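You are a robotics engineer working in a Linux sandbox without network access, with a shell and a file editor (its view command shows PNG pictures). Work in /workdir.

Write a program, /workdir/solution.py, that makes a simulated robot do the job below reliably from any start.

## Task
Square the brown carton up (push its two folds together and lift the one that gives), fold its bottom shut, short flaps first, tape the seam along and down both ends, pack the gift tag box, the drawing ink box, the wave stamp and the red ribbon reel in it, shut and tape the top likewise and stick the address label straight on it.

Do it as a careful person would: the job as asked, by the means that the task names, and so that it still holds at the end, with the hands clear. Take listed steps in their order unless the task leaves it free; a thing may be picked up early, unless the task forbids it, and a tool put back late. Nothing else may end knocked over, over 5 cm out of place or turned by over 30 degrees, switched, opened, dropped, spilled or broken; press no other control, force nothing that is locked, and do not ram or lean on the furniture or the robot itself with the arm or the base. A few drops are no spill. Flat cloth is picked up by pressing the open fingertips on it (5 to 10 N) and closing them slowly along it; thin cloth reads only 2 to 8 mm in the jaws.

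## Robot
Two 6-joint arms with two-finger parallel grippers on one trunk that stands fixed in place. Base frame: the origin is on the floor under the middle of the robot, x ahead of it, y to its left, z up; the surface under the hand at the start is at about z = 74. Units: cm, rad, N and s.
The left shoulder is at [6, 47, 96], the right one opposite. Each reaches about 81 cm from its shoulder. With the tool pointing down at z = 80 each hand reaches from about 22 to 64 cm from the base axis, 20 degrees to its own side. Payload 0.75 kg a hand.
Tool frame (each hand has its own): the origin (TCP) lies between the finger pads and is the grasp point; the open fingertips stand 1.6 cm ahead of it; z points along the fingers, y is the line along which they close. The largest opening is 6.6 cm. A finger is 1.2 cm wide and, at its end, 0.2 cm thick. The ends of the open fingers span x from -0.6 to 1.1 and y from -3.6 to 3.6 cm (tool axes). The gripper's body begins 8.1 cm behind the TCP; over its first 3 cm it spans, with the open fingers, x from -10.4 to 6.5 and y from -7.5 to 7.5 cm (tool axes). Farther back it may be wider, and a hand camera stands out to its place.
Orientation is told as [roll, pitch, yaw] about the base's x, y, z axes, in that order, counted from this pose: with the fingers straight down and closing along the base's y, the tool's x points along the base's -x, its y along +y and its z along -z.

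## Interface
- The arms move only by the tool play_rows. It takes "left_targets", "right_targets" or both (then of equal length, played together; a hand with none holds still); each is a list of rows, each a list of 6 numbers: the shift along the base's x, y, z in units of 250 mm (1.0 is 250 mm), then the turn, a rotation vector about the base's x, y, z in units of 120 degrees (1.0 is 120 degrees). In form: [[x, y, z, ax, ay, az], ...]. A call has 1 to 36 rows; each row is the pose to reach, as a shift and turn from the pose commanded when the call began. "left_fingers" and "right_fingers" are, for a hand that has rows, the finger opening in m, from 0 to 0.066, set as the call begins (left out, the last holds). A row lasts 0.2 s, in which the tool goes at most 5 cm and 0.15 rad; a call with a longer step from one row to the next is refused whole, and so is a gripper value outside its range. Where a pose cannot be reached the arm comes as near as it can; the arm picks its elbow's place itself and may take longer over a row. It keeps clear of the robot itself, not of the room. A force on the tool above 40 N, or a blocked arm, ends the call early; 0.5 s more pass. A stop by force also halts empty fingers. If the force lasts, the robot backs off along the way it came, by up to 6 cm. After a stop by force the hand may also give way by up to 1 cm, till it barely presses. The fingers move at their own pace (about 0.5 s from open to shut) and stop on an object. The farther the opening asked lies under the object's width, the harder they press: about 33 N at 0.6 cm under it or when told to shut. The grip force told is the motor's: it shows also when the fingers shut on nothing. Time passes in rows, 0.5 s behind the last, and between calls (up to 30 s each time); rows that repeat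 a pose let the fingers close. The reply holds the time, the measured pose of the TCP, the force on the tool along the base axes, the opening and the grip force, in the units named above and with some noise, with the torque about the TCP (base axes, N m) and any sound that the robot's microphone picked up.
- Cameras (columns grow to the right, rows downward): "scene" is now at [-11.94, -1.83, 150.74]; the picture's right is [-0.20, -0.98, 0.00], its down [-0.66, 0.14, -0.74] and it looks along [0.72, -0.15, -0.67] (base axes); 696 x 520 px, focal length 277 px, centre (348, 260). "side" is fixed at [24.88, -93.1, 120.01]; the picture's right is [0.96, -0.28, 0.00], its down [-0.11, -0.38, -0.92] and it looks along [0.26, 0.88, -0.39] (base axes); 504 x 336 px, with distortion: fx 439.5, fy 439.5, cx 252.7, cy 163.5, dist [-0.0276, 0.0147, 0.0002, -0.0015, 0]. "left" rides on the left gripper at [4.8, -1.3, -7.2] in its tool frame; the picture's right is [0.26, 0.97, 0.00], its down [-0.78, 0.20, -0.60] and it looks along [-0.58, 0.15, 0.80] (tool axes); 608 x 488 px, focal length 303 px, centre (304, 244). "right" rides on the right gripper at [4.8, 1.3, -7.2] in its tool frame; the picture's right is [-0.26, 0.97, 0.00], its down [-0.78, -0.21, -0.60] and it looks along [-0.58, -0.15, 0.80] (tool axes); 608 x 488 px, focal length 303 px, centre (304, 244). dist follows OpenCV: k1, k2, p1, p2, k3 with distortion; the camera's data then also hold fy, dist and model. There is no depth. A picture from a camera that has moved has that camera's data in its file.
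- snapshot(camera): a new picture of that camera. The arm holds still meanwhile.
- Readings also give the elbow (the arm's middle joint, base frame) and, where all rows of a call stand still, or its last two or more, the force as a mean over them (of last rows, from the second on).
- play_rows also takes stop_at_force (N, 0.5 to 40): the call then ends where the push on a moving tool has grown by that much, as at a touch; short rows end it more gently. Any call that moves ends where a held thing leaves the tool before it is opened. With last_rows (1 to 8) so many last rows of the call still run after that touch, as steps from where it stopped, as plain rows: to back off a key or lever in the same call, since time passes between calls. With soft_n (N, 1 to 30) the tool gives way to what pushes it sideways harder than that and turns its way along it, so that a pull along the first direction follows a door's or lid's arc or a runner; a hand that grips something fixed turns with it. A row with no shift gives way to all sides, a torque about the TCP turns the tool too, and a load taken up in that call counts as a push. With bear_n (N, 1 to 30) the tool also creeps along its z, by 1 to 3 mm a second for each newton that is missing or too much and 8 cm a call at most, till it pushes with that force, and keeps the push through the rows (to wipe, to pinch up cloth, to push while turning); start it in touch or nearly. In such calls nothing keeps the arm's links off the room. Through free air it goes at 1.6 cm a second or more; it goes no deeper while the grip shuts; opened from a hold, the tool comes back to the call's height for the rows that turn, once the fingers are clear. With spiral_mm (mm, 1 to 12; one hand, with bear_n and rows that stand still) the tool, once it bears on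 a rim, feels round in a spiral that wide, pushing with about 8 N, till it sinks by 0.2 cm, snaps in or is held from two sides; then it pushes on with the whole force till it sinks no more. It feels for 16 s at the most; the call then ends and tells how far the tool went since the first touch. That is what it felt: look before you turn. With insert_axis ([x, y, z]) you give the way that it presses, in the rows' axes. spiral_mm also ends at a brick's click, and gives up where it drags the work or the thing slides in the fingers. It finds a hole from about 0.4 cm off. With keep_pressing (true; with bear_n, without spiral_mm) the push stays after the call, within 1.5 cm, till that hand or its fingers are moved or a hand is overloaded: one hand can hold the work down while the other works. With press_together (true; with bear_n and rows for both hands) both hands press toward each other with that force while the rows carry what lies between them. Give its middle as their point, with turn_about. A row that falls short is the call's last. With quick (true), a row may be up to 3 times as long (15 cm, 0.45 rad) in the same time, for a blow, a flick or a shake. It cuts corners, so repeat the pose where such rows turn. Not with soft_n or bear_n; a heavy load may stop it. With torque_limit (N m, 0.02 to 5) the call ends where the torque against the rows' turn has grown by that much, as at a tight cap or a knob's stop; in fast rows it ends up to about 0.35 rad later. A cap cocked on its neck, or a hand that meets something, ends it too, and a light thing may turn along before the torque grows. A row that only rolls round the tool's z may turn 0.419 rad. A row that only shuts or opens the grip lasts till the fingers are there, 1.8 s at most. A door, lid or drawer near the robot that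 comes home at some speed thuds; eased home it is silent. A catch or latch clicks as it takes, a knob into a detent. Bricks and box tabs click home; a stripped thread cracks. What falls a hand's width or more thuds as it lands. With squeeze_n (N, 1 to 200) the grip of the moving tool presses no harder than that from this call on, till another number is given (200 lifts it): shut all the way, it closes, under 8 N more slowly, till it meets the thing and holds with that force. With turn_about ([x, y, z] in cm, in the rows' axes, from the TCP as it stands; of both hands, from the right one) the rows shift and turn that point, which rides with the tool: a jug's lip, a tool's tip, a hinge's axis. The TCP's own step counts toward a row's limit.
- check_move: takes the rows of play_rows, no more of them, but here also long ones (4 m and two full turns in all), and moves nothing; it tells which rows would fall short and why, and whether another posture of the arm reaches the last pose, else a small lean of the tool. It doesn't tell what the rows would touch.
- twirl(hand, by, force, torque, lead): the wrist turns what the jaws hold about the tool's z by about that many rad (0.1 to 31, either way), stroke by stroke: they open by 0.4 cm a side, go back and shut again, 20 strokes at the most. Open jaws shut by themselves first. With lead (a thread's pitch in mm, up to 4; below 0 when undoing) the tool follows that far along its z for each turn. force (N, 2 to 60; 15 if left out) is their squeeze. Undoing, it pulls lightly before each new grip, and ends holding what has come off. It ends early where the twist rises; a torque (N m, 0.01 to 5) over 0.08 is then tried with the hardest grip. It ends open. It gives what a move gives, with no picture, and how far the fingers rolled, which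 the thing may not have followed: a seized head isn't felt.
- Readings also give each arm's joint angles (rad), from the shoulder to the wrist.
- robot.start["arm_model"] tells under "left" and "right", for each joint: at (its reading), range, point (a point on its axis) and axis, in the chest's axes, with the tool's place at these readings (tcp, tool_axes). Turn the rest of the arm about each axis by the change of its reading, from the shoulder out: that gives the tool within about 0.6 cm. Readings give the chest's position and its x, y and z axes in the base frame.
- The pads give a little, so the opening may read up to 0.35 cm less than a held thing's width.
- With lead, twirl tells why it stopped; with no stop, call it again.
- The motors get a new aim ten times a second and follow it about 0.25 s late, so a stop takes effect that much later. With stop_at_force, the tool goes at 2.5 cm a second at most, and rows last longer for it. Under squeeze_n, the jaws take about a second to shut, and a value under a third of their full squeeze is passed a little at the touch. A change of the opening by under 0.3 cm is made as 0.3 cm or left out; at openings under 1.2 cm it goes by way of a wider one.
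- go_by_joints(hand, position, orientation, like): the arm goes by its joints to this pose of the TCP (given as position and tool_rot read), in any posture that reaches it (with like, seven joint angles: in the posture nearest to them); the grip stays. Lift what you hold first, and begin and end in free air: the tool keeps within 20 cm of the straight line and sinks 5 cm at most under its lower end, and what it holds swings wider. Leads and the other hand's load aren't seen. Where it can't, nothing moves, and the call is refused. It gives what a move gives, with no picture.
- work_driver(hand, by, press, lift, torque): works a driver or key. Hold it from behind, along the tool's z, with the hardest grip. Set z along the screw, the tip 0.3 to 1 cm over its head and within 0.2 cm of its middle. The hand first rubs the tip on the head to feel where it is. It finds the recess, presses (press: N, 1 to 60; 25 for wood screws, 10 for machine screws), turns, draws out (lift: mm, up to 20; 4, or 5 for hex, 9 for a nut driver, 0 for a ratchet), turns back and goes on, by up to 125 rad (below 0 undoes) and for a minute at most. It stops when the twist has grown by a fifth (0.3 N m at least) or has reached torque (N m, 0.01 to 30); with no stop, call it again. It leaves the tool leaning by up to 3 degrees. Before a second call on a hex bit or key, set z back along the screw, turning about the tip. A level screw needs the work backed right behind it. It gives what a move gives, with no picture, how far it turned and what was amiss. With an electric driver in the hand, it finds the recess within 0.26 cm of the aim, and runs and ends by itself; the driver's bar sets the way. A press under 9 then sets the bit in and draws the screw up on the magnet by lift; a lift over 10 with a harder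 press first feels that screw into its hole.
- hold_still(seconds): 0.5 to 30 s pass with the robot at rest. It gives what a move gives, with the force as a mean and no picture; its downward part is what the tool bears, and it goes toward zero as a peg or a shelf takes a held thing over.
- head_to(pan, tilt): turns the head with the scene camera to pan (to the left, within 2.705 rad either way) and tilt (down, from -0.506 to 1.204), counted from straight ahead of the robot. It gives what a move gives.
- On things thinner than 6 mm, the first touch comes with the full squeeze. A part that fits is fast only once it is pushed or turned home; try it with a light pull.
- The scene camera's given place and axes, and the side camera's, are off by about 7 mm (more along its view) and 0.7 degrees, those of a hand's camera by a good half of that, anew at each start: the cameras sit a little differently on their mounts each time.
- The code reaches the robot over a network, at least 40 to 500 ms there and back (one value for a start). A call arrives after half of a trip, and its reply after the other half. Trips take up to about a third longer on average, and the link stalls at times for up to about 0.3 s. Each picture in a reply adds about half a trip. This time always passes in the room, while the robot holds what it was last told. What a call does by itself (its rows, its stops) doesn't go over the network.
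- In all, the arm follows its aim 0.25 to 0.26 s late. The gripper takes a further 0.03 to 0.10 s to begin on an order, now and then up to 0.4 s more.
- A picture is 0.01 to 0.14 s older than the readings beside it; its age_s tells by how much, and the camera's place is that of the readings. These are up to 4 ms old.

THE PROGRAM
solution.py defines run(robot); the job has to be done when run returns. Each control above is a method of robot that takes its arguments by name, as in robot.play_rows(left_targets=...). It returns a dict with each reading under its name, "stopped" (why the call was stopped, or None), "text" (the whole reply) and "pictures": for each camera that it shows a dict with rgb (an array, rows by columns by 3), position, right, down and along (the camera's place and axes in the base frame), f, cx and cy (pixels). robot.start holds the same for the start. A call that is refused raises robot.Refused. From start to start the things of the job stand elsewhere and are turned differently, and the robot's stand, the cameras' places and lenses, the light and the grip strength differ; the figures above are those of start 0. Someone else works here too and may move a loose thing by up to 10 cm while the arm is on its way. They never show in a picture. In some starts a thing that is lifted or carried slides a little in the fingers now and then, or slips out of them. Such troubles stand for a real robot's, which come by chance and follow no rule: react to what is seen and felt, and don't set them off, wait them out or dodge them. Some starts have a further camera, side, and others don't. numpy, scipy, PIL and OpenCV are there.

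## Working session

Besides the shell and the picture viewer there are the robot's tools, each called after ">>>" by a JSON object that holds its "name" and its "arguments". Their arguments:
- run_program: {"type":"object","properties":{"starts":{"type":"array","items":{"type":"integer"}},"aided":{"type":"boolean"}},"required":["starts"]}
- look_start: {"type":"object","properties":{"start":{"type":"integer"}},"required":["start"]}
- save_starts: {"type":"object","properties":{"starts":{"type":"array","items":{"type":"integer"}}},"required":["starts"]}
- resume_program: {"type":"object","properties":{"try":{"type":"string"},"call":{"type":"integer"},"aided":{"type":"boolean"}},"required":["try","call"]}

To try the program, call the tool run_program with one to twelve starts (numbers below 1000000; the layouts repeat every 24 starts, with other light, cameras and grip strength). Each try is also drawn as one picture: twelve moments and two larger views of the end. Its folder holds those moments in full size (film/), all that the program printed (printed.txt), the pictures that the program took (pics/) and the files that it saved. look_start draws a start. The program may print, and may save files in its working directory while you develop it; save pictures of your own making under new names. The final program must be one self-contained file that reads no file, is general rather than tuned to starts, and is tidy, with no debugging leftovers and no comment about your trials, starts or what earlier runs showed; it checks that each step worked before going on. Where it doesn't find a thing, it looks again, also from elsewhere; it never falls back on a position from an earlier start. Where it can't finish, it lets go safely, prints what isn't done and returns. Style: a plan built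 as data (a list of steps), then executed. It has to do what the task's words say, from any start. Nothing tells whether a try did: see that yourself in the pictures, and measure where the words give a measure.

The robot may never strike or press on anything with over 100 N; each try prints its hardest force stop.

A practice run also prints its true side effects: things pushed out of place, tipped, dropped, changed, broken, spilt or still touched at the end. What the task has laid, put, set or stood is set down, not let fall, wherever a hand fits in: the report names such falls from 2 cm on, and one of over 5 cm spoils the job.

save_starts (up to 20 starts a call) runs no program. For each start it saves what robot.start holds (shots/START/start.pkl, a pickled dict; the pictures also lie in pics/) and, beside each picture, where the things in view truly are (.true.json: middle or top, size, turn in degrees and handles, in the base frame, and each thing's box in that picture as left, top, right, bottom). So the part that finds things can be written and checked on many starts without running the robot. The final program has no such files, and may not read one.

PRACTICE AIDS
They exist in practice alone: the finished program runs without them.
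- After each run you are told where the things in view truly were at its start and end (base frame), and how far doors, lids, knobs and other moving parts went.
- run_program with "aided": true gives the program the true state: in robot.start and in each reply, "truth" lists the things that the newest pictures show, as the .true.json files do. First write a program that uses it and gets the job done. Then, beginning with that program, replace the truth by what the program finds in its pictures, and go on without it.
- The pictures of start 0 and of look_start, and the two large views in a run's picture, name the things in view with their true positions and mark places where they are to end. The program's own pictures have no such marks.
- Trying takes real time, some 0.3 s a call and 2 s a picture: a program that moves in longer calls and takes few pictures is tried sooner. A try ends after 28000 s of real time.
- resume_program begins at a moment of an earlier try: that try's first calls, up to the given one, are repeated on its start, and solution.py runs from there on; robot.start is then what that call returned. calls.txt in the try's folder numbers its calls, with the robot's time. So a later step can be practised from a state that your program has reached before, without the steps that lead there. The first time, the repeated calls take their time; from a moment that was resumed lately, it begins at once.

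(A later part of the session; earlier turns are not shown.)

```bash
cd /workdir; cat src/f_handling.py
```

```text
# ---------------------------------------------------------------- taking and setting down

GUN_GRIP = (vec(4.5, 0, -0.5), aim(0, 42, 180))
GUN_HULL = np.vstack([cuboid((-6.5, 24.7), (-4.4, 1), (-2.9, 2.9)), drum(12.6, 2.5, 5.3, (-2.9, 2.9), 8)])
GUN_WEIGHT = 4.4


def hand_points(width):
    fingers = [(x, side * y, TIP - d) for d in np.arange(0, 8.2, 1.35) for side in (1, -1)
               for x in (-0.35 - 0.15 * d, 0.85 + 0.25 * d) for y in (width / 2, width / 2 + 0.2 + 0.4 * d)]
    return np.vstack([fingers, cuboid((-2.2, 2.2), np.linspace(-8, 8, 7), (-7,)), cuboid((4, 6.5), (-3, 0, 3), (-7, -9))])


def obstacles(job, but=None):
    """Upright blocks around what stands on the table: (x, y, yaw), half length, half width, top."""
    blocks = [(place[:3], *(vec(*goods.size[:2]) / 2 * (0.9 if goods is REEL else 1)), place[3] + goods.size[2])
              for goods, place in job.places.items() if goods is not but and place is not None]
    blocks.append((job.label[:3] + level(job.label[2]) * 2.2, 7.5, 6.2, LABEL_HEIGHT + 0.5))
    if job.gun is not None:
        blocks.append((job.gun + level(job.gun[2]) * 9 + level(job.gun[2] + 90) * 1.7, 15.7, 6.2, TABLE + 5.8))
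    if job.tube is not None:
        blocks.append((job.tube[:3] + level(job.tube[2] - 90) * 7, 12.3, 17.2, TABLE + 1))
    if job.box is not None:
        blocks.append((vec(*job.box.middle[:2], job.box.heading), LENGTH / 2 + 1, WIDTH / 2 + 2, job.floor - 2))
    return blocks


def clearance(points, blocks):
    least = 9.0
    for (x, y, yaw), half_length, half_width, top in blocks:
        local = (points - vec(x, y, top)) @ yawed(yaw)
        beyond = np.column_stack([abs(local[:, :2]) - (half_length, half_width), local[:, 2]])
        least = min(least, (np.linalg.norm(beyond.clip(0), axis=1) + beyond.max(1).clip(None, 0)).min())
    return least


def grasp_pose(goods, place, heading, tilt, beyond=0.0):
    """beyond: how far beyond the thing's middle the fingertips take it."""
    ahead = beyond + goods.depth / 2 * math.tan(math.radians(tilt))
    return tip_at(at_height(place, place[3] + goods.size[2] - goods.depth) + level(heading) * ahead, aim(heading, tilt))


def opening_for(goods):
    return min(WIDEST, goods.size[1] + 1.9)


def merit(job, hand, goods, place, heading, tilt):
    """How well a hand can come down around a thing; below 0 if it cannot."""
    pose = grasp_pose(goods, place, heading, tilt)
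    room, joints = job.arms[hand].posture_for([shifted(pose, UP * 7), pose])
    if room < 0.04:
        return -9.0
    clear = clearance(pose[0] + hand_points(opening_for(goods)) @ pose[1].T, obstacles(job, goods))
    return min(clear - 0.2, 1.0) + min(room, 0.3) * (clear > 0.2) * (joints[4] > 0) - abs(tilt - 20) * 0.004


def best_grasp(job, hand, goods, place, tilts=(20, 8, 30, 42)):
    """(merit, heading, tilt) of the best way to take a thing."""
    outward = heading_of(place[:3] - job.arms[hand].shoulder)
    headings = [wrap(place[2] + turn) for turn in range(0, 360, goods.period) if abs(wrap(place[2] + turn - outward)) < 125]
    return max((merit(job, hand, goods, place, heading, tilt) - abs(wrap(heading - outward)) * 0.001, heading, tilt)
               for heading in headings for tilt in tilts)


def search_goods(job, goods):
    """Look for a thing that is not where it was."""
    job.places[goods] = None
    for picture in views(job):
        for y in (0, -40, -80):
            job.places[goods] = find_goods(picture, goods, vec(48, y, 0, TABLE), 24)
            if job.places[goods] is not None:
                return
    raise Trouble(f'the {goods.name} is not to be seen')


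def close_in(job, hand, goods, heading, tilt, beyond):
    """Bring the open fingers around a thing by the hand's camera; returns the heading, or None if the thing is elsewhere."""
    planned = job.places[goods]
    for reach in (13, 3):
        place = find_goods(job.look(hand), goods, job.places[goods], reach)
        if place is None: log('lost', goods.name, reach)
        if place is None and reach > 3:
            search_goods(job, goods)
            return None
        if place is None:
            break
        job.places[goods] = np.append(place[:3], TABLE)
        turn = 0 if goods is REEL else wrap(place[2] - heading, goods.period)
        log(goods.name, hand, round(heading), tilt, 'moved', place[:2] - planned[:2], round(turn), 'z', place[3] - 74)
        if norm(place[:2] - planned[:2]) > 4 or abs(turn) > 20:
            return None
        heading, place[3] = heading + turn, TABLE + np.clip(place[3] - TABLE, -0.4, 0.6)
        pose = grasp_pose(goods, place, heading, tilt, beyond)
        job.move({hand: shifted(pose, UP * (goods.depth + 1.3))}, speed=8)
        job.settle(hand, within=0.15)
    return heading if job.descend(hand, pose) else None


def pick(job, hand, goods, tilts=(20, 8, 30, 42), beyond=0.0):
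    """Take a thing from the table; False if this hand cannot get at it."""
    arm = job.arms[hand]
    if job.places[goods] is None:
        search_goods(job, goods)
    for _ in range(5):
        worth, heading, tilt = best_grasp(job, hand, goods, job.places[goods], tilts)
        if worth < -1:
            return False
        pose = grasp_pose(goods, job.places[goods], heading, tilt, beyond)
        job.travel({hand: [shifted(pose, UP * 9 - level(heading) * (6 - tilt / 10)), pose]}, job.floor, {hand: opening_for(goods)})
        heading = close_in(job, hand, goods, heading, tilt, beyond)
        if heading is None:
            continue
        job.grip(hand, 0, 6, squeeze_n=16)
        log('   width', arm.width)
        if abs(arm.width - goods.size[1] + 0.15) > 0.5:
            raise Trouble(f'the {goods.name} is not rightly in the fingers ({arm.width} cm)')
        corners = goods_shape(goods)(vec(*job.places[goods][:2], heading, TABLE))[0][1]
        arm.load = (corners - arm.pose[0]) @ arm.pose[1]
        job.held[hand], job.places[goods] = (goods, tilt, beyond), None
        job.shift(hand, UP * 2.5, speed=6)
        return True
    raise Trouble(f'the {goods.name} does not stay where it is seen')


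def check_hold(job, hand):
    if job.arms[hand].width < job.held[hand][0].size[1] - 1:
        raise Slipped(f'the {job.held[hand][0].name} has slipped')


def put(job, hand, place):
    """Set what a hand holds down on the table."""
    goods, tilt, beyond = job.held[hand]
    pose = grasp_pose(goods, place, place[2], tilt, beyond)
    job.travel({hand: [shifted(pose, UP * 2), pose]}, job.floor)
    check_hold(job, hand)
    job.settle(hand, within=0.4)
    job.move({hand: shifted(pose, -UP * 0.15)}, speed=4, hold=1)
    job.arms[hand].load, job.held[hand], job.places[goods] = None, None, place
    job.grip(hand, opening_for(goods), 3)
    job.shift(hand, UP * (goods.depth + 2), speed=8)


def room_for(job, goods, place):
    body = placed(cuboid(*(np.linspace(-size / 2, size / 2, 4) for size in goods.size[:2]), (-2,)), place, TABLE)
    return min(clearance(body, obstacles(job, goods)), body[:, 0].min() - job.edge)


def drag(job, ways, force):
    """Press with the fingertips at the first pose of each way and drag what is under them along it."""
    job.press({hand: way[0] for hand, way in ways.items()}, force)
    job.move({hand: way[1:] for hand, way in ways.items()}, speed=6, hold=2)
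    job.move({hand: shifted(way[-1], UP * 2.5) for hand, way in ways.items()}, speed=8, push=dict.fromkeys(ways, NONE))


def raking_way(goods, place, by, axes):
    """The fingertips on top of a thing, a little behind its middle so that it does not tip."""
    top = at_height(place, TABLE + goods.size[2] + 0.4) - unit(by) * 0.6 - unit(at_height(axes[:, 2], 0)) * 0.3
    return [tip_at(top + by * share, axes) for share in (0, 0.5, 1)]


def plan_rake(job, goods):
    """The hand, its axes and the shift that bring a thing best within reach."""
    place, options = job.places[goods], []
    for by in (level(heading) * distance for distance in (5, 8, 12) for heading in range(90, 271, 20)):
        target = place + np.append(by, 0)
        on_table = target[1] <= max(place[1], job.label[1] + 2)
        if not on_table or room_for(job, goods, target) < 0.5 or room_for(job, goods, (place + target) / 2) < -0.5:
            continue
        worth = max(best_grasp(job, hand, goods, target)[0] for hand in HANDS) + 0.2 * abs(unit(by) @ level(place[2]))
        for hand, tilt, turn in itertools.product(HANDS, (28, 38, 46), (0, -25, 25)):
            axes = aim(heading_of(place[:3] - job.arms[hand].shoulder) + turn, tilt)
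            way = raking_way(goods, place, by, axes)
            clear = min(clearance(tcp + hand_points(0) @ axes.T, obstacles(job, goods)) for tcp, _ in way)
            if clear > 0.3 and job.arms[hand].posture_for([shifted(way[0], UP * 6)] + way)[0] > 0.04:
                options.append((worth + min(clear, 1.5) * 0.3 - norm(by) * 0.01 - tilt * 0.003, hand, axes, by))
    if not options:
        raise Trouble(f'no hand can get at the {goods.name}')
    return max(options, key=lambda option: option[0])[1:]


def rake(job, goods):
    """Slide a thing that no hand can take to where one can."""
    hand, axes, by = plan_rake(job, goods)
    planned = job.places[goods]
    way = raking_way(goods, planned, by, axes)
    job.park(OTHER[hand])
    job.travel({hand: [shifted(way[0], UP * 7 - unit(at_height(axes[:, 2], 0)) * 3)] + way}, job.floor, {hand: 5})
    job.settle(hand)
    place = find_goods(job.look(hand), goods, planned, 13)
    log('rake', goods.name, hand, planned, place, by, ti(goods.name))
    job.places[goods] = None if place is None else np.append(place[:3], TABLE)
    if place is None or norm(place[:2] - planned[:2]) > 4:
        return
    way = raking_way(goods, place, by, axes)
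    job.move({hand: shifted(way[0], UP * 2)}, speed=8, fingers={hand: 0})
    job.settle(hand)
    drag(job, {hand: way}, 6)
    job.places[goods][:2] += by[:2]


def free_place(job, hand, spots):
    """Of these spots, the first one with room for what a hand holds and where the right hand can take it again."""
    goods, tilt, _ = job.held[hand]
    options = []
    for rank, (x, y) in enumerate(spots):
        outward = heading_of(vec(x, y, 0) - job.arms[hand].shoulder)
        for turn in (0, -35, 35):
            place = vec(x, y, outward + turn, TABLE)
            worth = min(room_for(job, goods, place) - 0.5, merit(job, hand, goods, place, place[2], tilt))
            if worth > 0 and hand == 'left':
                worth = min(worth, best_grasp(job, 'right', goods, place, (20, 30))[0])
            if worth > 0.9:
                return place
            options.append((worth, -rank, turn, place))
    worth, _, _, place = max(options, key=lambda option: option[:3])
    if worth < -0.5:
        raise Trouble(f'there is no room for the {goods.name}')
    return place


def is_aside(job, goods):
    return job.places[goods] is not None and job.places[goods][1] < -66


def shelf_spots(job):
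    return [(job.edge + x, y) for x, y in ((7, -90), (19, -89), (7, -78), (19, -77), (8, -100), (28, -78))]


def set_down(job, hand):
    """The right hand sets what it holds aside; the left one sets it in the middle, for the right one to take."""
    middle = [(job.edge + x, y) for y in (1, 4, -2, 12) for x in (8, 12, 5, 16, 20)]
    put(job, hand, free_place(job, hand, middle if hand == 'left' else shelf_spots(job)))


def move_one(job, hands, waiting):
    """Move the one of these goods that is best to take; False if none of the hands can take any."""
    options = [(best_grasp(job, hand, goods, job.places[goods])[0], hand, goods) for hand in hands for goods in waiting]
    worth, hand, goods = max(options, key=lambda o: o[0] + 2 * (o[1] == 'right' and o[0] > 0.3))
    if worth > 0.3:
        job.park(OTHER[hand])
        if pick(job, hand, goods):
            set_down(job, hand)
    elif 'left' in hands:
        rake(job, goods)
    return worth > 0.3 or 'left' in hands


def move_aside(job, hands):
    """Carry the goods out of the carton's way to the right."""
    for _ in range(16):
        for goods in GOODS:
            if job.places[goods] is None:
                search_goods(job, goods)
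        waiting = [goods for goods in GOODS if not is_aside(job, goods)]
        if not waiting or not move_one(job, hands, waiting):
            return
    raise Trouble('the goods are still in the way')


def gun_grip(place):
    return at_height(place, GUN_MIDDLE) + yawed(place[2]) @ GUN_GRIP[0], yawed(place[2]) @ GUN_GRIP[1]


def take_gun(job):
    arm = job.right
    if arm.load is not None:
        return
    for _ in range(4):
        planned = job.gun
        pose = gun_grip(planned)
        job.travel({'right': [shifted(pose, UP * 8), pose]}, job.floor, {'right': 5.5})
        job.gun = find_gun(job.look('right'), planned, 12)
        t = SPY.fresh.get('blue tape gun')
        log('gun', planned, job.gun, t and (t['handles'], t['yaw']))
        if job.gun is None:
            job.gun = next((found for picture in views(job) if (found := find_gun(picture, planned, 16)) is not None), planned)
        elif norm(job.gun[:2] - planned[:2]) < 3.5:
            break
    else:
        raise Trouble('the tape gun is not to be found')
    pose = gun_grip(job.gun)
    job.move({'right': shifted(pose, UP * 3.5)}, speed=10)
    job.settle('right')
    job.move({'right': pose}, speed=6, hold=1)
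    job.grip('right', 0, 5, squeeze_n=200)
    if not 1.6 < arm.width < 3.0:
        raise Trouble(f'the tape gun is not rightly in the fingers ({arm.width} cm)')
    if job.gun_home is None:
        job.gun_home = job.gun
    arm.load, job.gun, job.gun_hold = (GUN_HULL - GUN_GRIP[0]) @ GUN_GRIP[1], None, (vec(4.7, 0, 0), aim(0, 46, 180))
    job.shift('right', UP * 4, speed=6, push={'right': UP * GUN_WEIGHT})


def lay_gun(job, place):
    pose = gun_grip(place)
    job.travel({'right': [shifted(pose, UP * 5), pose]}, job.floor + 1.5, push={'right': UP * GUN_WEIGHT})
    job.move({'right': shifted(pose, UP * 0.6)}, speed=4, push={'right': NONE}, hold=1)
    job.right.load, job.gun = None, place
    job.grip('right', 5.5)
    job.shift('right', UP * 6 - level(place[2]) * 2, speed=8)


def park_gun(job):
    take_gun(job)
    lay_gun(job, vec(job.edge + 12, -63, 0))


def return_gun(job):
    take_gun(job)
    lay_gun(job, job.gun_home)
```

```bash
cd /workdir; cat src/g_carton.py
```

```text
# ---------------------------------------------------------------- squaring the carton

FLAT_Y, FLAT_HEADING = -16.5, 18.0
ASTRIDE = 3.0


def on_flat(tube, along, across, z=TABLE + 1.6):
    return placed(vec(along, across, 0), tube, z)


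def lay_out_carton(job):
    """Slide the flat carton to where both hands reach its folds, pressing on it with the fingertips."""
    wanted = vec(max(42.5, job.edge + 8.5), FLAT_Y, FLAT_HEADING)
    for _ in range(7):
        job.park()
        tube = find_flat_carton(job.look())
        if tube is None:
            raise Trouble('the flat carton is not to be seen')
        job.tube = tube
        distance, turn = norm(tube[:2] - wanted[:2]), wanted[2] - tube[2]
        log('flat', tube); tc()
        if distance < 1.8 and abs(turn) < 6:
            return
        stages = [tube[:3] + (wanted - tube[:3]) * share for share in np.linspace(0, 1, 5)]
        spots = {'left': (-3, 6, -62, 42), 'right': (-3, -16, 45, 25)}
        ways = {hand: [tip_at(on_flat(stage, along, across), aim(heading, tilt)) for stage in stages]
                for hand, (along, across, heading, tilt) in spots.items()}
        if job.left.posture_for(ways['left'])[0] < 0.05 or distance > 5:
            ways = {'right': [tip_at(on_flat(vec(*stage[:2], tube[2]), 0, -7), aim(45, 25)) for stage in stages]}
        job.travel({hand: [shifted(way[0], UP * 2)] + way for hand, way in ways.items()}, job.floor, dict.fromkeys(ways, 0))
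        drag(job, ways, 7)
    raise Trouble('the flat carton does not slide into place')


def touch_table(job, poses):
    """Stand each hand on the table at its pose, and correct its height by that."""
    for hand, height in job.feel(poses).items():
        ray = job.arms[hand].pose[0] - job.scene_eye
        job.arms[hand].seen_off(ray / ray[2] * (-height - 0.1))
    job.move(poses, speed=3, push=dict.fromkeys(poses, -UP * 2))


def fold_point(tube, angle):
    """The outside of the upper right fold when the side walls stand at this angle."""
    across = -LENGTH / 2 - WIDTH * cosd(angle) - np.interp(angle, (0, 90, 150), (0.3, 0.2, 0))
    return on_flat(tube, 0, across, TABLE + BOARD + WIDTH * sind(angle) + np.interp(angle, (2, 40, 90), (-0.1, 0.2, 0.35)))


def right_hand_at(tube, point, tilt, width):
    """The right hand leaning to the left, with its front fingertip at a point and the other one behind and below it."""
    front = level(tube[2] + 90) * cosd(tilt) + UP * sind(tilt)
    return tip_at(point - front * (width / 2 + 0.1), aim(tube[2] + 90, tilt, -90))


def astride(tube, angle, back=0.0, above=0.0):
    """The right hand with one fingertip on the top wall and the other finger against the fold."""
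    tilt = np.interp(angle, (90, 150), (42, 22))
    overlap = ASTRIDE * (cosd(tilt) + sind(tilt) / math.tan(math.radians(max(angle, 90 - tilt))))
    point = at_height(fold_point(tube, angle), TABLE + 2 * BOARD + WIDTH * sind(angle) + above)
    return right_hand_at(tube, point + level(tube[2] + 90) * (overlap - back), tilt, ASTRIDE)


def facing_fold(tube, angle, distance):
    """The open right hand with the fold midway between its fingertips, so far ahead of them."""
    axes = aim(tube[2] + 90, 42, -90)
    return tip_at(fold_point(tube, angle) - axes[:, 2] * distance, axes)


def left_stop(tube, tilt, back=0.0):
    """The left fingertips on the table at the lower left fold."""
    return tip_at(on_flat(tube, 0, LENGTH / 2 + 0.4 + back, TABLE + 0.1), aim(FLAT_HEADING - 100, tilt, -90))


def wall_angle(job, reach=4, turns=(0,)):
    """Find the carton lying on its side; returns how far its side walls stand open."""
    picture = job.look()
    fits = [locate(picture, tube_shape, vec(*job.tube[:3], angle, TABLE), reach, turns, (2, 2, 5, 12, 0)) for angle in (2, 18, 34, 55, 76, 94)]
    fit = max(fits, key=lambda fit: fit.edges * fit.fill)
    fit = refine(picture, tube_shape, fit.values, (1, 1, 3, 8, 0), slack=1)
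    log('tube', fit.values, fit.edges, fit.fill, fit.shown); tc()
    if not fit.good or fit.edges < 0.65:
        raise Trouble('the carton is not to be seen')
    job.tube = fit.values
    job.floor = max(LOW_FLOOR, TABLE + WIDTH * sind(min(job.tube[3], 90)) + 4)
    return job.tube[3]


def find_tube(job):
    job.park()
    return wall_angle(job, 13, range(-40, 41, 8))


def lift_fold(job):
    """Push the two folds of the flat carton together and lift the right one, till it stays somewhat open."""
    tube = job.tube
    leftward, stop = level(tube[2] + 90), left_stop(tube, 31)
    first = right_hand_at(tube, fold_point(tube, 2), 32, 1.3)
    first = shifted(first, UP * (TABLE + TIP * cosd(32) + 0.85 * sind(32) - first[0][2]))
    outside = {'left': left_stop(tube, 31, 1.7), 'right': shifted(first, -leftward * 1.7)}
    job.travel({'left': [shifted(outside['left'], UP * 4), stop, left_stop(tube, 43)],
                'right': [shifted(outside['right'], UP * 4)] + [astride(tube, angle) for angle in (10, 60, 110, 140)]},
               LOW_FLOOR, {'left': 0, 'right': 1.3})
    job.align(*HANDS)
    touch_table(job, outside)
    job.move({'left': stop, 'right': first}, speed=2, hold=1, push={'left': -leftward * 3 - UP * 2, 'right': leftward * 3 - UP})
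    job.stay(HANDS, 6, push={'left': -leftward * 17 - UP * 2, 'right': leftward * 17})
    job.floor = TABLE + WIDTH + 4
    for angle, force, speed in ((7, 17, 2), (14, 13, 2.5), (25, 11, 3), (40, 9, 4), (55, 7, 4), (68, 6, 4), (45, 2, 6)):
        push = unit(stop[0] - fold_point(tube, angle)) * force
        job.move({'left': stop, 'right': right_hand_at(tube, fold_point(tube, angle), 32, 1.3)}, speed=speed, hold=1,
                 push={'left': -at_height(push, 0) - UP * 2, 'right': push})
    job.move({'right': right_hand_at(tube, fold_point(tube, 20) - leftward * 2, 32, 1.3)}, speed=6, push={'right': NONE})
    job.move({'right': facing_fold(tube, 25, 7)}, fingers={'right': 5.5})
    if wall_angle(job) < 10:
        raise Trouble('the fold has not lifted')


def push_back(job):
    """Push the carton back to the right where it has crept away."""
    tube = job.tube
    way = [left_stop(tube, 45, back) for back in (2.5, FLAT_Y - tube[1])]
    job.travel({'left': [shifted(way[0], UP * 3)] + way}, job.floor, {'left': 0})
    job.align('left')
    touch_table(job, {'left': way[0]})
    job.move({'left': way[1]}, speed=5, hold=1, push={'left': NONE})
    job.move({'left': shifted(left_stop(tube, 45, FLAT_Y - tube[1] + 4), UP * 3)}, speed=8)
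    tube[:2] += level(tube[2] + 90)[:2] * (FLAT_Y - tube[1])


def straddle_fold(job):
    """Put the left hand at the lower left fold as a stop, and the right one astride the upper right fold."""
    tube = job.tube
    angle, stop = tube[3], left_stop(tube, 43)
    if job.left.goal[0][2] > TABLE + 4:
        job.travel({'left': [shifted(left_stop(tube, 43, 2.5), UP * 4), stop],
                    'right': [facing_fold(tube, angle, 5)] + [astride(tube, stage) for stage in (angle, 90, 140)]},
                   job.floor, {'left': 0, 'right': 5.5})
        job.align(*HANDS)
        touch_table(job, {'left': left_stop(tube, 43, 2.5)})
    else:
        job.move({'right': facing_fold(tube, angle, 4)}, speed=6)
        job.align('right')
    job.move({'left': stop, 'right': facing_fold(tube, angle, 1)}, speed=4, push={'left': -UP * 2})
    job.move({'right': facing_fold(tube, angle, -1.5)}, speed=4)
    job.move({'right': astride(tube, angle, 0.5)}, speed=3, fingers={'right': ASTRIDE})


def push_open(job):
    """Push the side walls upright, then bear on the top so that the carton stays without the stop."""
    tube, arm = job.tube, job.right
    leftward, stop = level(tube[2] + 90), left_stop(tube, 43)

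    def push_to(angle):
        force = np.interp(angle, (20, 60), (7, 5))
        job.move({'left': stop, 'right': astride(tube, angle)}, speed=4,
                 push={'left': -leftward * force - UP * 2, 'right': leftward * force - UP * np.interp(angle, (30, 86), (1, 8))})
        arms(f'{angle:.0f}')

    job.floor = TABLE + WIDTH + 4
    for angle in np.linspace(tube[3], 92, math.ceil(abs(92 - tube[3]) / 15) + 1):
        push_to(angle)
    seen = wall_angle(job)
    if seen < 70:
        raise Trouble('the side walls have not come up')
    if seen < 88:
        angle += 92 - seen
        push_to(angle)
    for _ in range(6):
        job.stay(HANDS, 3, push={'left': NONE, 'right': leftward * 5 - UP * 12})
        arms('bear', ['right'])
        if arm.force[2] > 17:
            break
        arm.trim = arm.trim - UP * np.clip((21 - arm.force[2]) / 15, 0.3, 0.8)
    job.move({'left': [shifted(stop, leftward + UP * 0.7), shifted(stop, leftward * 14 + UP * 12)]}, speed=12)
    job.tube = tube
    arms('left off'); tc(snap=True)
    return angle


def bend(job, angle):
    """Bend the carton past square as far as it goes and let it spring back."""
    tube, arm = job.tube, job.right
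    for stage in np.linspace(angle, 139, 6)[1:]:
        arm.trim = arm.trim * np.interp(stage, (110, 135), (1, 0.6))
        push = level(tube[2] + 90) * np.interp(stage, (90, 115), (5, 2)) - UP * np.interp(stage, (100, 135), (12, 9))
        job.move({'right': astride(tube, stage)}, speed=5, push={'right': push})
        arms(f'{stage:.0f}', ['right'])
    job.stay(['right'], 15)
    arms('over', ['right']); tc(snap=True)
    arm.trim = NONE
    job.move({'right': [astride(tube, 139 - 54 * share, 1.5 * share, 2 * share) for share in np.linspace(0.2, 1, 5)]},
             speed=7, push={'right': NONE}, fingers={'right': 5})
    job.move({'right': facing_fold(tube, 88, 7)}, fingers={'right': WIDEST})


def square_carton(job):
    for _ in range(7):
        angle = find_tube(job)
        if angle > 84:
            return
        if job.tube[1] > FLAT_Y + 9:
            push_back(job)
            continue
        if angle < 10:
            lift_fold(job)
        straddle_fold(job)
        bend(job, push_open(job))
    raise Trouble('the carton does not stay square')


# ---------------------------------------------------------------- turning the carton

ON_FLAPS, ON_BOTTOM, HALF_HEIGHT = TABLE + 12.1, TABLE + 5.25, 5.25


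@dataclass
class Box:
    """The standing carton; folds as in box_shape."""
    middle: np.ndarray
    heading: float
    skew: float = 0.0
    folds: np.ndarray = field(default_factory=lambda: np.zeros(4))

    @property
    def along(self):
        return level(self.heading)

    @property
    def across(self):
        return level(self.heading + 90)

    @property
    def top(self):
        return self.middle + UP * HALF_HEIGHT

    def hinge(self, flap):
        """The middle of an upper flap's hinge and the way out of the carton there."""
        sign, across = (1, -1)[flap % 2], level(self.heading + 90 - self.skew)
        if flap < 2:
            return self.middle + across * sign * (WIDTH + BOARD) / 2 + UP * LONG_HINGE, self.across * sign
        return self.middle + self.along * sign * (LENGTH + BOARD) / 2 + UP * SHORT_HINGE, np.cross(across, UP) * sign


def fit_box(picture, box, reach, turn):
    shape, guess = box_shape(box.middle[2]), vec(*box.middle[:2], box.heading, 0, *box.folds)
    guesses = [search(picture, shape, guess, reach, turns) for turns in ([0], range(-turn, turn + 1, 6))]
    guesses += [guesses[0] + np.eye(8)[2] * turn for turn in (-8, 8)]
    fits = [refine(picture, shape, start, (2, 2, 8, 8, 10, 10, 10, 10), slack=2) for start in guesses]
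    return refine(picture, shape, max(fits, key=lambda fit: fit.edges * fit.fill).values, (1, 1, 5, 5, 8, 8, 8, 8), slack=1)


def find_box(job, park=HANDS):
    if park:
        job.park(*park)
    for reach, turn in ((12, 30), (28, 84)):
        fit = fit_box(job.look(), job.box, reach, turn)
        log('box', fit.values, fit.edges, fit.fill, fit.shown); tc()
        if fit.good and fit.edges > 0.6:
            break
    if not fit.good:
        raise Trouble('the carton is not to be seen')
    job.box = Box(at_height(fit.values, job.box.middle[2]), fit.values[2], fit.values[3], fit.values[4:])
    job.floor = job.box.middle[2] + LONG_HINGE + FLAP * max(0, *map(cosd, job.box.folds)) + 2.5
    return job.box


def work_spot(job, y):
    return vec(np.clip(job.edge + 9.5, 43.5, 44.5), y, 0)


def stand_up(job):
    """Take the carton by its end walls and turn it a quarter, so that its bottom flaps point up."""
    tube = job.tube
    heading = tube[2] + 90
    leftward = level(heading)
    middle = on_flat(tube, 0, -WIDTH / 2 * cosd(tube[3]), TABLE + BOARD + WIDTH / 2)

    def hands(at, turn, clear=0.0):
        touch = at + about(leftward, turn) @ (UP * 1.8 - level(tube[2]) * 2.5)
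        return {'right': tip_at(touch - leftward * (10.6 + clear), aim(heading, 90, 90 + turn)),
                'left': tip_at(touch + leftward * (10.6 + clear), aim(heading + 180, 73))}

    high, end = at_height(middle, ON_FLAPS + 4.4), at_height(work_spot(job, -13), ON_FLAPS - 0.2)
    carry = [hands(high, turn) for turn in range(0, 91, 15)] + [hands(end + UP * 2.7, 90)]
    job.travel(each_hand([hands(middle + UP * 4, 0, 5), hands(middle, 0)] + carry), job.floor, {'left': 0, 'right': WIDEST})
    job.move(hands(middle, 0, 3), speed=8)
    job.align(*HANDS)
    job.move(hands(middle, 0, 0.3), speed=4)
    job.move(hands(middle, 0), hold=4, push={'right': leftward * 4.5, 'left': -leftward * 4.5})
    arms('squeezed'); tc(snap=True)
    job.move(each_hand(carry[:4]), speed=7); tc('half', True)
    job.move(each_hand(carry[4:]), speed=7); tc('up', True)
    job.move(hands(end, 90), speed=4, hold=1)
    job.move(hands(end, 90, 1), hold=2, push=dict.fromkeys(HANDS, NONE))
    job.move(hands(end, 90, 5), speed=7)
    job.box, job.tube, job.floor = Box(at_height(end, ON_FLAPS), heading - 180), None, ON_FLAPS + 15
    find_box(job)


def each_hand(pairs):
    return {hand: [pair[hand] for pair in pairs] for hand in pairs[0]}


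def swing(job, spot, heading, flap):
    """Pinch a standing flap and slide the carton to a spot and a heading."""
    box = job.box
    (hinge, outward), fold = box.hinge(flap), box.folds[flap]
    rise = UP * cosd(fold) - outward * sind(fold)
    shift, turn = at_height(spot - box.middle, 0), heading - box.heading
    ways = [[(box.middle + shift * share + yawed(turn * share) @ (hinge - box.middle + rise * (FLAP - 2)),
              yawed(turn * share) @ aim(heading_of(outward), fold, roll)) for share in np.linspace(0, 1, 7)] for roll in (90, -90)]
    way = max(ways, key=lambda way: job.right.posture_for(way)[0])
    job.travel({'right': [shifted(way[0], rise * 5)] + way}, job.floor, {'right': 4.5})
    job.align('right')
    job.move({'right': way[0]}, speed=8)
    job.grip('right', 0, 4, squeeze_n=200)
    log('pinch', job.right.width)
    if not 0.05 < job.right.width < 0.8:
        raise Trouble('the flap is not in the fingers')
    job.move({'right': way[1:]}, speed=8, spin=0.5, hold=1)
    job.settle('right', within=0.5, free=(1, 1, 0))
    job.grip('right', 3, 2)
    job.shift('right', yawed(turn) @ rise * 5)
    job.box = Box(box.middle + shift, heading, box.skew, box.folds)


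def bring_box(job, y, heading, flap):
    for slack in (1.5, 2.7, 3.2, 3.5):
        box = find_box(job)
        if norm((box.middle - work_spot(job, y))[:2]) < slack and abs(box.heading - heading) < 2.5 * slack:
            return
        swing(job, work_spot(job, y), heading, flap)
    raise Trouble('the carton does not come into place')


# ---------------------------------------------------------------- folding

def fold_pair(job, flaps, tilt, left_turn, force):
    """Fold two opposite flaps in at once, so that the carton stays where it is."""
    hinges = dict(zip(HANDS, map(job.box.hinge, flaps)))
    first = min(0, *job.box.folds[list(flaps)])

    def hands(angle, clear=0.4):
        radius = np.interp(angle, (60, 95), (5.3, 4.7))
        return {hand: tip_at(hinge + UP * (radius * cosd(angle) + clear * sind(angle)) - outward * (radius * sind(angle) - clear * cosd(angle)),
                             aim(heading_of(-outward) + left_turn * (hand == 'left'), tilt)) for hand, (hinge, outward) in hinges.items()}

    job.travel(each_hand([hands(first, 3), hands(45), hands(98)]), job.floor, {'right': WIDEST, 'left': 0 if left_turn else WIDEST})
    job.align(*HANDS)
    job.move(hands(first), speed=6)
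    for angle in [*np.arange(75, first, -15)[::-1], 98]:
        job.move(hands(angle), speed=4, hold=1,
                 push={hand: -(outward * cosd(angle) + UP * sind(angle)) * force for hand, (_, outward) in hinges.items()})
        for _ in range(3 * (angle < 90)):
            lags = [(arm.pose[0] - arm.goal[0]) @ hinges[hand][1] for hand, arm in job.arms.items()]
            if max(lags) < 0.5:
                break
            if sum(lags) > 3:
                job.move(hands(first, 3), speed=6, push=dict.fromkeys(HANDS, NONE))
                raise Trouble('the flaps do not give')
            for arm in job.arms.values():
                arm.trim = arm.trim + 0.9 * np.clip(arm.goal[0] - arm.pose[0], -1.5, 1.5)
            job.stay(HANDS, 2)
        for arm in job.arms.values():
            arm.trim = arm.trim * np.interp(angle, (30, 45, 60, 75), (1, 0.75, 0.5, 0))
    job.stay(HANDS, 12)
    arms('folded'); tc(snap=True)
    job.move(each_hand([hands(70, 1.5), hands(45, 2)]), speed=8, push=dict.fromkeys(HANDS, NONE))
    job.box.folds[list(flaps)] = 50


def crease(job, flap):
    """Straddle an end wall and pinch its half-folded flap far down, so that it springs back to level; False if it did not go."""
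    box = job.box
    hinge, outward = box.hinge(flap)

    def pose(width, height):
        return tip_at(hinge + box.across * 1.2 - outward * (width / 2 - max(0.3, width - 3.2)) + UP * height, aim(box.heading + 90, 8))

    job.travel({'right': [pose(4.5, 8), pose(4.5, -3.5)]}, job.floor, {'right': 4.5})
    job.align('right')
    job.move({'right': [pose(4.5, 4), pose(4.5, -3.5)]}, speed=6)
    for width, rows in ((3.4, 2), (2.1, 10)):
        job.move({'right': pose(width, -3.5)}, fingers={'right': width}, hold=rows, squeeze_n=14)
    arms('crease', ['right']); tc(snap=True)
    creased = job.right.width < 2.7 and job.right.pose[0][2] - job.right.goal[0][2] < 1.2
    job.move({'right': pose(4.5, -3.5)}, fingers={'right': 4.5}, hold=1)
    job.move({'right': pose(4.5, 6)}, speed=10)
    return creased


def crease_short_flaps(job):
    for flap in (2, 3):
        for _ in range(3):
            find_box(job)
            if crease(job, flap):
                job.box.folds[flap] = 88
                break
        else:
            raise Trouble('a short flap does not go down')


def fold_short_flaps(job):
    box = job.box
    if box.heading > 0:
        box.heading, box.folds = box.heading - 180, box.folds[[1, 0, 3, 2]]
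    fold_pair(job, (3, 2), 58, 0, 2)
    crease_short_flaps(job)


def fold_long_flaps(job):
    fold_pair(job, (0, 1), 52, 25, 5)
    if min(find_box(job).folds[:2]) < 35:
        raise Trouble('a long flap still stands')
```

```bash
cd /workdir; cat src/h_tape.py
```

```text
# ---------------------------------------------------------------- taping

ROLLER = vec(23.5, -3.2, 0)
ROLL, TAPE_WIDTH = vec(12.45, 2.7, 0), 4.8
# The roller's way, counted from the middle of the carton's top: (along, up, lean of the gun, push along, push up).
TO_FAR_END = [(15, -3, 4, 0, 0), (14.5, -6, 0, 0, 0)]
UP_FAR_END = [(11.6, -6, 0, -6, 0), (11.6, -4, 3, -6, 0), (11.6, -2, 6, -6, 0)]
ONTO_TOP = [(11.6, 0, 9, -5, 0), (11.9, 2.2, 12, 0, 0), (9.5, 2.2, 17, 0, 0), (9, 1.3, 18, 0, -5), (7.3, 1.3, 21, 0, -6), (5.3, 1.3, 24, 0, -6)]
ALONG_TOP = [(2, 1.3, 30, 0, -6), (-1.5, 1.3, 36, 0, -6), (-5, 1.3, 42, 0, -6), (-8, 1.3, 46, 0, -6)]
DOWN_NEAR_END = [(-10.5, 1, 49, 0, 0), (-13.2, 0.6, 52, 0, 0), (-13, -1.5, 55, 0, 0), (-11.6, -3, 57, 4, 0), (-11.6, -4.8, 58, 4, 0),
                 (-11.6, -6.6, 58, 4, 0)]
CUT = [(-11.6, -6.6, 44, 4, 0), (-11.6, -6.6, 36, 4, 0), (-11.8, -6.6, 30, 4, 0), (-12, -6.6, 24, 5, 0)]


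def roller_at(box, along, up):
    return box.top + box.along * along + UP * up


def gun_at(job, along, up, lean, across=0.0):
    """The tool pose that puts the gun's roller there."""
    box = job.box
    x, y = box.along * sind(lean) - UP * cosd(lean), box.along * cosd(lean) + UP * sind(lean)
    axes = np.column_stack([x, y, np.cross(x, y)])
    return roller_at(box, along, up) + box.across * across + axes @ (job.gun_hold[0] - ROLLER), axes @ job.gun_hold[1]


def gun_axes(job):
    return job.right.pose[1] @ job.gun_hold[1].T


def on_gun(job, points):
    """Where points of the held gun are."""
    return job.right.pose[0] + (points - job.gun_hold[0]) @ gun_axes(job).T


def sight_gun(job, shift_spread, bank_spread):
    """See how far the hand is off to the side and how far the gun has turned in it; returns how many of its parts were seen."""
    picture, axes = job.look(), gun_axes(job)
    view = (picture.eye - on_gun(job, ROLL)) @ axes
    facing = [level(heading_of(view) + turn) for turn in range(-60, 61, 15)]
    parts = [('tape', TAPE_WIDTH, [ROLL + way * 5.3 for way in facing])]
    if abs(view[0]) < 1.8 * abs(view[1]):
        parts += [('tape', TAPE_WIDTH, [ROLLER + way * 1.2 for way in facing]),
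                  ('blue', 2.8 + 2.1 * abs(view[2] / view[1]), [vec(x, 0, 0) for x in np.arange(-4.5, 2)])]
    rows = []
    for paint, width, points in parts:
        seen = [(point[0], offset) for point in points
                if (offset := band_offset(picture, paint, on_gun(job, point), axes[:, 2], width)) is not None and abs(offset) < 5 * shift_spread]
        if seen:
            x, offset = np.median(seen, 0)
            rows.append((1, math.radians(x - job.gun_hold[0][0]), offset))
            log('    part', paint, x, len(seen), offset)
    table = np.array(rows + [(0.3 / shift_spread, 0, 0), (0, 0.3 / bank_spread, 0)])
    shift, bank = np.linalg.lstsq(table[:, :2], table[:, 2], rcond=None)[0]
    job.right.seen_off_here(axes[:, 2] * shift)
    job.gun_hold = job.gun_hold[0], rot_y(math.radians(bank)) @ job.gun_hold[1]
    tg(shift, bank)
    return len(rows)


def roll_tape(job, stages):
    """Lead the roller along its way: in the middle by sight, and on the top by feel."""
    box, arm = job.box, job.right
    for along, up, lean, push_along, push_up in stages:
        job.move({'right': gun_at(job, along, up, lean)}, speed=3.5, spin=0.3, hold=1,
                 push={'right': box.along * push_along + UP * (push_up + GUN_WEIGHT)})
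        log('stage', along, up, lean, 'w', arm.width, len(job.heard))
        sight_gun(job, 0.3, 1.5)
        off = on_gun(job, ROLLER) - roller_at(box, along, up)
        arm.trim = arm.trim - box.across * 0.6 * np.clip(off @ box.across, -1, 1)
        if push_up:
            arm.seen_off_here(-UP * 0.7 * np.clip(off[2], -1.5, 1.5))


def hold_flaps(job):
    """Press both long flaps down with the open left hand."""
    box = job.box
    pose = tip_at(box.top - box.along * 4, aim(box.heading - 28, 45))
    job.travel({'left': [shifted(pose, UP * 7), pose]}, job.floor, {'left': WIDEST})
    job.align('left')
    job.move({'left': shifted(pose, UP * 1.5)}, speed=5)
    if job.press({'left': pose}, 11)['left'] > 1.6:
        raise Trouble('the flaps do not lie flat')
    box.folds[:] = 90
    find_box(job, park=())


def hold_at(job, along, across):
    """Shift the left hand to press elsewhere on the top."""
    box = job.box
    pose = tip_at(box.top + box.along * along + box.across * across, aim(box.heading - 65, 55))
    job.shift('left', UP * 2.5, speed=8, push={'left': NONE})
    job.move({'left': shifted(pose, UP * 2.5)}, fingers={'left': 0})
    job.settle('left')
    job.press({'left': pose}, 13)


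def start_tape(job):
    """Set the tape's end on the far end wall and roll up it; the roll is heard paying out once the tape has stuck."""
    arm = job.right
    for spread in ((1.5, 5), (0.5, 2)):
        job.move({'right': gun_at(job, 15, 2, 12)}, speed=10)
        job.settle('right')
        if sight_gun(job, *spread) < 2:
            raise Trouble('the tape gun is not to be seen in the hand')
    arm.bearing = (ROLLER - job.gun_hold[0]) @ job.gun_hold[1]
    for _ in range(4):
        roll_tape(job, TO_FAR_END)
        job.heard = []
        roll_tape(job, UP_FAR_END)
        if 'rip' in job.heard:
            return
        arm.seen_off_here(job.box.along * 1.3)
    raise Trouble('the tape does not stick')


def cut_tape(job):
    """Lean the gun's blade into the tape till it is heard to part."""
    job.heard = []
    roll_tape(job, CUT[:-1])
    if 'snap' not in job.heard:
        roll_tape(job, CUT[-1:])
    job.move({'right': gun_at(job, -16.5, -5, 36)}, speed=5, push={'right': UP * GUN_WEIGHT})
    job.right.bearing = NONE
    job.shift('right', UP * 12, speed=10)


def tape_seam(job):
    find_box(job)
    take_gun(job)
    stages = TO_FAR_END + UP_FAR_END + ONTO_TOP + ALONG_TOP + DOWN_NEAR_END + CUT
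    job.travel({'right': [gun_at(job, 15, 0, 10, -16), gun_at(job, 15, 2, 12)] + [gun_at(job, *stage[:3]) for stage in stages]},
               LOW_FLOOR, push={'right': UP * GUN_WEIGHT})
    hold_flaps(job)
    start_tape(job)
    roll_tape(job, ONTO_TOP)
    hold_at(job, 0, 5.2)
    roll_tape(job, ALONG_TOP)
    hold_at(job, 2, 0.5)
    job.stay(['left'], 2, push={'left': -job.box.along * 3 - UP * 14})
    roll_tape(job, DOWN_NEAR_END)
    cut_tape(job)
    job.stay(['left'], 2, push={'left': NONE})
    job.shift('left', UP * 3, speed=8)
    job.park('left')


def check_tape(job, put_away):
    """The tape has to lie on the middle of the top and reach down the near end; if it does not, tape once more."""
    box = find_box(job)
    picture = job.look()
    spots = [(along, 0) for along in range(-8, 9, 4)] + [(-10.35, -1.5), (-10.35, -3)]
    offsets = [band_offset(picture, 'tape', roller_at(box, *spot), box.across, TAPE_WIDTH) for spot in spots]
    log('tape', *offsets, '|', *[band_offset(picture, 'tape', roller_at(box, -10.35, -d), box.across, TAPE_WIDTH) for d in (4, 5, 6, 7, 8)])
    if sum(offset is None or abs(offset) > 2 for offset in offsets) > 2:
        tape_seam(job)
        put_away(job)
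        raise Trouble('the tape did not cover the seam')


# ---------------------------------------------------------------- turning the carton over

PIVOT = 3.4


def by_sides(pivot, heading, turn=0, clear=0.0):
    """Both hands at the carton's long walls, the right one turned so far about the line between them."""
    leftward, half = level(heading + 90), WIDTH / 2 + BOARD + clear
    askew = np.interp(heading, (-29, -8), (1, 0))
    return {'right': tip_at(pivot - leftward * half, aim(heading + 90, 90, 180 - turn) @ rot_y(math.radians(-17 * cosd(turn)))),
            'left': tip_at(pivot + leftward * half, aim(heading - 81 + 24 * askew, 72 - 16 * askew))}


def squeeze(heading, force):
    return {'right': level(heading + 90) * force, 'left': -level(heading + 90) * force}


def take_sides(job, pivot, onward, width, force):
    heading = job.box.heading
    job.travel(each_hand([by_sides(pivot + UP * 5, heading, clear=5), by_sides(pivot, heading)] + onward), job.floor, {'left': 0, 'right': width})
    job.move(by_sides(pivot, heading, clear=3), speed=8)
    job.align(*HANDS)
    job.move(by_sides(pivot, heading, clear=0.3), speed=4)
    job.move(by_sides(pivot, heading), hold=4, push=squeeze(heading, force))
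    arms('squeezed')


def leave_sides(job, pivot, turn):
    job.move(by_sides(pivot, job.box.heading, turn, 1), hold=2, push=dict.fromkeys(HANDS, NONE))
    job.move(by_sides(pivot + UP * 3, job.box.heading, turn, 5), speed=8)


def slide_box(job, y, heading):
    """Slide the carton on its flaps between both hands."""
    for _ in range(4):
        box = find_box(job)
        shift, turn = at_height(work_spot(job, y) - box.middle, 0), heading - box.heading
        if norm(shift) < 2.5 and abs(turn) < 7:
            return
        pivot = box.middle - UP * 2
        stages = [(pivot + shift * share, box.heading + turn * share) for share in (1 / 3, 2 / 3, 1)]
        take_sides(job, pivot, [by_sides(*stage) for stage in stages], WIDEST, 4)
        for stage in stages:
            job.move(by_sides(*stage), speed=6, push=squeeze(stage[1], 4))
        box.middle, box.heading = box.middle + shift, heading
        leave_sides(job, pivot + shift, 0)
    raise Trouble('the carton does not come into place')


def turn_over(job):
    """Lift the carton between both hands and turn it onto its taped bottom.  It is held near its open end, so its weight helps."""
    box = find_box(job)
    high, low = at_height(box.middle, TABLE + 16), at_height(box.middle, ON_BOTTOM + PIVOT)
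    carry = [by_sides(high, box.heading, turn) for turn in range(0, 181, 15)] + [by_sides(low + UP * 3, box.heading, 180)]
    take_sides(job, box.middle - UP * PIVOT, carry, 4, 6.5)
    job.move(each_hand(carry[:1]), speed=7); tc('up', True)
    job.move(each_hand(carry[1:7]), speed=7); tc('half', True)
    job.move(each_hand(carry[7:13]), speed=7); tc('over', True)
    job.move(each_hand(carry[13:]), speed=7); tc('low', True)
    job.move(by_sides(low - UP * 0.3, box.heading, 180), speed=4, hold=1)
    job.box, job.floor = Box(at_height(low, ON_BOTTOM), box.heading, -box.skew), ON_BOTTOM + 15
    leave_sides(job, low, 180)
    find_box(job)


# ---------------------------------------------------------------- packing

def spread_flaps(job):
    """Bend the long flaps outward, out of the hand's way."""
    for _ in range(3):
        box = find_box(job)
        if max(box.folds[:2]) < -15:
            return
        outward = {'left': box.across, 'right': -box.across}

        def hands(out, up):
            return {hand: tip_at(box.middle + outward[hand] * ((WIDTH + BOARD) / 2 + out) + UP * (LONG_HINGE + up),
                                 aim(heading_of(-outward[hand]) + 25 * (hand == 'left'), 40)) for hand in HANDS}

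        way = [hands(*stage) for stage in ((-2.7, 5.2), (0, 5.2), (2.5, 4.5), (4, 3.3), (4.6, 2.3))]
        job.travel(each_hand([hands(-2.7, 10.5)] + way), job.floor, {'left': 0, 'right': 5})
        job.align(*HANDS)
        job.move(way[0], speed=6)
        job.move(each_hand(way[1:]), speed=4, hold=4, push={hand: outward[hand] * 3 - UP * 2 for hand in HANDS})
        arms('spread'); tc('', True)
        job.move(hands(1, 11), push=dict.fromkeys(HANDS, NONE))
        box.folds[:2] = -28
    raise Trouble('the long flaps do not stay spread')


def pack(job, goods, along, across, slant, beyond):
    """Set a thing down in the carton.  slant: how far the hand leans toward the end where the thing goes."""
    box, arm = find_box(job), job.right
    for _ in range(5):
        if pick(job, 'right', goods, (22,), beyond):
            break
        move_one(job, HANDS, [goods])
    else:
        raise Trouble(f'the right hand cannot get at the {goods.name}')
    axes = about(box.across, -slant) @ aim(heading_of(box.across * across), 22)
    foot = TABLE + 2 * BOARD - (arm.load @ axes[2]).min()

    def pose(share, z):
        return at_height(box.middle, z) + box.along * along * share + box.across * across, axes

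    job.travel({'right': [pose(0.7, box.top[2] + 11), pose(1, foot)]}, job.floor)
    job.align('right')
    job.move({'right': pose(0.7, foot + 5)}, speed=8)
    job.settle('right')
    job.move({'right': pose(1, foot + 3.5)}, speed=5)
    check_hold(job, 'right')
    job.lower('right', pose(1, foot - 0.5))
    arms('in', ['right']); job.look('right'); log('   before', ti(goods.name))
    arm.load, job.held['right'] = None, None
    del job.places[goods]
    job.grip('right', min(WIDEST, arm.width + 1.2), 3)
    job.move({'right': [pose(1, arm.goal[0][2] + 2), pose(0.7, arm.goal[0][2] + 5), pose(0.7, box.top[2] + 10)]}, speed=8)
    job.look('right'); log('   after', ti(goods.name))


# ---------------------------------------------------------------- the label

LABEL_ASIDE = 2.4


def shut_shape(values):
    """The taped carton.  Parameters: x, y, heading, height of its top."""
    a, b = LENGTH / 2 + BOARD, WIDTH / 2 + BOARD
    return [('card tape', placed(cuboid((-a, a), (-b, b), (-2 * HALF_HEIGHT, 0)), values, values[3]))]


def sheet_shape(values):
    """The label in the air.  Parameters: the middle of its near edge, then its heading, slope and bank."""
    axes = Rotation.from_euler('ZYX', values[3:], degrees=True).as_matrix()
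    return [('white', values[:3] + cuboid((0, 11.4), (-3.8, 3.8), (0,)) @ axes.T)]


def label_over(box, above, ahead):
    return tip_at(box.top + box.across * LABEL_ASIDE + box.along * (ahead - 4.6) + UP * above, aim(box.heading, 70, -90))


def drag_box(job, y, heading):
    """Slide the shut carton with the fingertips of both hands on its top."""
    for _ in range(4):
        box = find_box(job)
        shift, turn = at_height(work_spot(job, y) - box.middle, 0), heading - box.heading
        if norm(shift) < 2.5 and abs(turn) < 8:
            return
        spots = {'left': (-5, 4.5, -60, 45), 'right': (4, -4.5, 45, 25)}
        ways = {hand: [tip_at(box.top + UP * 0.3 + shift * share + yawed(box.heading + turn * share) @ vec(along, across, 0), aim(toward, tilt))
                       for share in np.linspace(0, 1, 5)] for hand, (along, across, toward, tilt) in spots.items()}
        if job.left.posture_for(ways['left'])[0] < 0.05:
            ways = {'right': [tip_at(box.top + UP * 0.3 + shift * share, aim(45, 25)) for share in (0, 1)]}
        job.travel({hand: [shifted(way[0], UP * 2.5)] + way for hand, way in ways.items()}, job.floor, dict.fromkeys(ways, 0))
        job.align(*ways)
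        drag(job, ways, 7)
        box.middle, box.heading = box.middle + shift, heading
    raise Trouble('the carton does not come into place')


def take_label(job):
    """Pinch the label's free edge and draw it off the feeder."""
    arm = job.left
    seen = find_label(job.look(), job.label, 12)
    job.label = job.label if seen is None else seen
    edge, heading = at_height(job.label, LABEL_HEIGHT) - level(job.label[2]) * 5.7, job.label[2]

    def pose(back, above):
        return edge - level(heading) * (0.4 + back) + UP * (0.5 + above), aim(heading, 70, -90)

    job.travel({'left': [pose(6, 2), pose(0, 0), pose(11, 14), label_over(job.box, 10, 1.5)]}, job.floor, {'left': 3})
    for back, above, slack in ((6, 2, 2.5), (3, 0.6, 1)):
        job.move({'left': pose(back, above)}, speed=6)
        job.settle('left')
        fit = refine(job.look('left'), sheet_shape, vec(*edge, heading, 0, 0), (2, 2, 1, 6, 4, 4), slack=slack, on_dark=True)
        log('label', fit.values - vec(*edge, heading, 0, 0), fit.edges, fit.fill, fit.shown, ti('address label'))
        if not fit.good:
            raise Trouble('the label is not to be seen from the hand')
        edge, heading = fit.values[:3], fit.values[3]
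    job.move({'left': pose(0, 0)}, speed=4)
    job.settle('left', within=0.15)
    for back in (0, 0.4):
        job.move({'left': pose(back, 0)}, speed=4)
        job.grip('left', 0, 5, squeeze_n=200)
        arms('pinch', ['left'])
        if arm.width < 0.25:
            break
        job.grip('left', 3)
    else:
        job.move({'left': pose(6, 2)}, speed=6)
        raise Trouble('more than the label is in the fingers')
    job.move({'left': [pose(3, 0), pose(7, 1), pose(11, 6), pose(11, 14)]}, speed=6)
    job.move({'left': label_over(job.box, 10, 1.5)}, speed=10)
    if find_label(job.look(), job.label, 1) is not None:
        raise Trouble('the label is still on the feeder')


def dab(box, along, across):
    return tip_at(box.top + box.along * along + box.across * across, aim(box.heading + 70, 18))


def lay_label(job):
    """Lower the label, far end first, onto the top as the left camera sees it; the right hand holds it while the left one lets go."""
    box = seen = find_box(job, park=('right',))
    job.move({'left': label_over(box, 10, 1.5)}, speed=10)
    job.settle('left')
    fit = refine(job.look('left'), shut_shape, vec(*box.middle[:2], box.heading, box.top[2]), (1.5, 1.5, 4, 1), slack=2.5)
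    if fit.edges > 0.5:
        seen = Box(vec(*fit.values[:2], fit.values[3] - HALF_HEIGHT), fit.values[2])
    log('over', seen.middle - box.middle, seen.heading - box.heading, fit.edges, ti('address label'))
    job.move({'left': label_over(seen, 7.5, 1.5)}, speed=5)
    job.settle('left')
    job.move({'left': [label_over(seen, *stage) for stage in ((6, 1.5), (4.5, 1), (3, 0.5), (1.5, 0.1), (0.7, 0))]}, speed=4, hold=1)
    spot = dab(box, 2, LABEL_ASIDE)
    job.travel({'right': [shifted(spot, UP * 3), spot]}, job.floor + 3, {'right': 0})
    job.align('right')
    job.press({'right': spot}, 6)
    job.grip('left', 1.2)
    job.move({'left': [label_over(seen, *stage) for stage in ((1, -2), (1.5, -6), (9, -8))]}, speed=4)
    job.shift('right', UP * 3, speed=6, push={'right': NONE})


def label_on_box(job):
    """How far along and across the top the label lies, and how far it is turned."""
    box = find_box(job)
    place = find_label(job.look(), vec(*box.top[:2], box.heading, box.top[2] + 0.1), 8)
    if place is None:
        raise Trouble('the label is not on the carton')
    off = at_height(place - np.append(box.top, 0), 0)
    log('on box', off @ box.along, off @ box.across, wrap(place[2] - box.heading, 180), ti('address label'))
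    return off @ box.along, off @ box.across, wrap(place[2] - box.heading, 180)


def press_label(job):
    along, across, _ = label_on_box(job)
    spots = [dab(job.box, along + x, across + y) for x, y in ((-1.5, 0), (-4.4, 0), (-4.4, 2.4), (0, 2.4), (4.4, 2.4), (4.4, -2.4), (0, -2.4), (-4.4, -2.4))]
    job.travel({'right': [shifted(spots[0], UP * 3)] + spots}, job.floor, {'right': 0})
    job.align('right')
    job.press({'right': spots[0]}, 6)
    for spot in spots[1:]:
        job.shift('right', UP * 1.8, speed=6, push={'right': NONE})
        job.move({'right': shifted(spot, UP * 1.8)}, speed=8)
        job.move({'right': spot}, speed=4, hold=2, push={'right': -UP * 6})
    job.shift('right', UP * 3, speed=6, push={'right': NONE})


def check_label(job):
    if abs(label_on_box(job)[2]) > 8:
        raise Trouble('the label does not lie straight')
```

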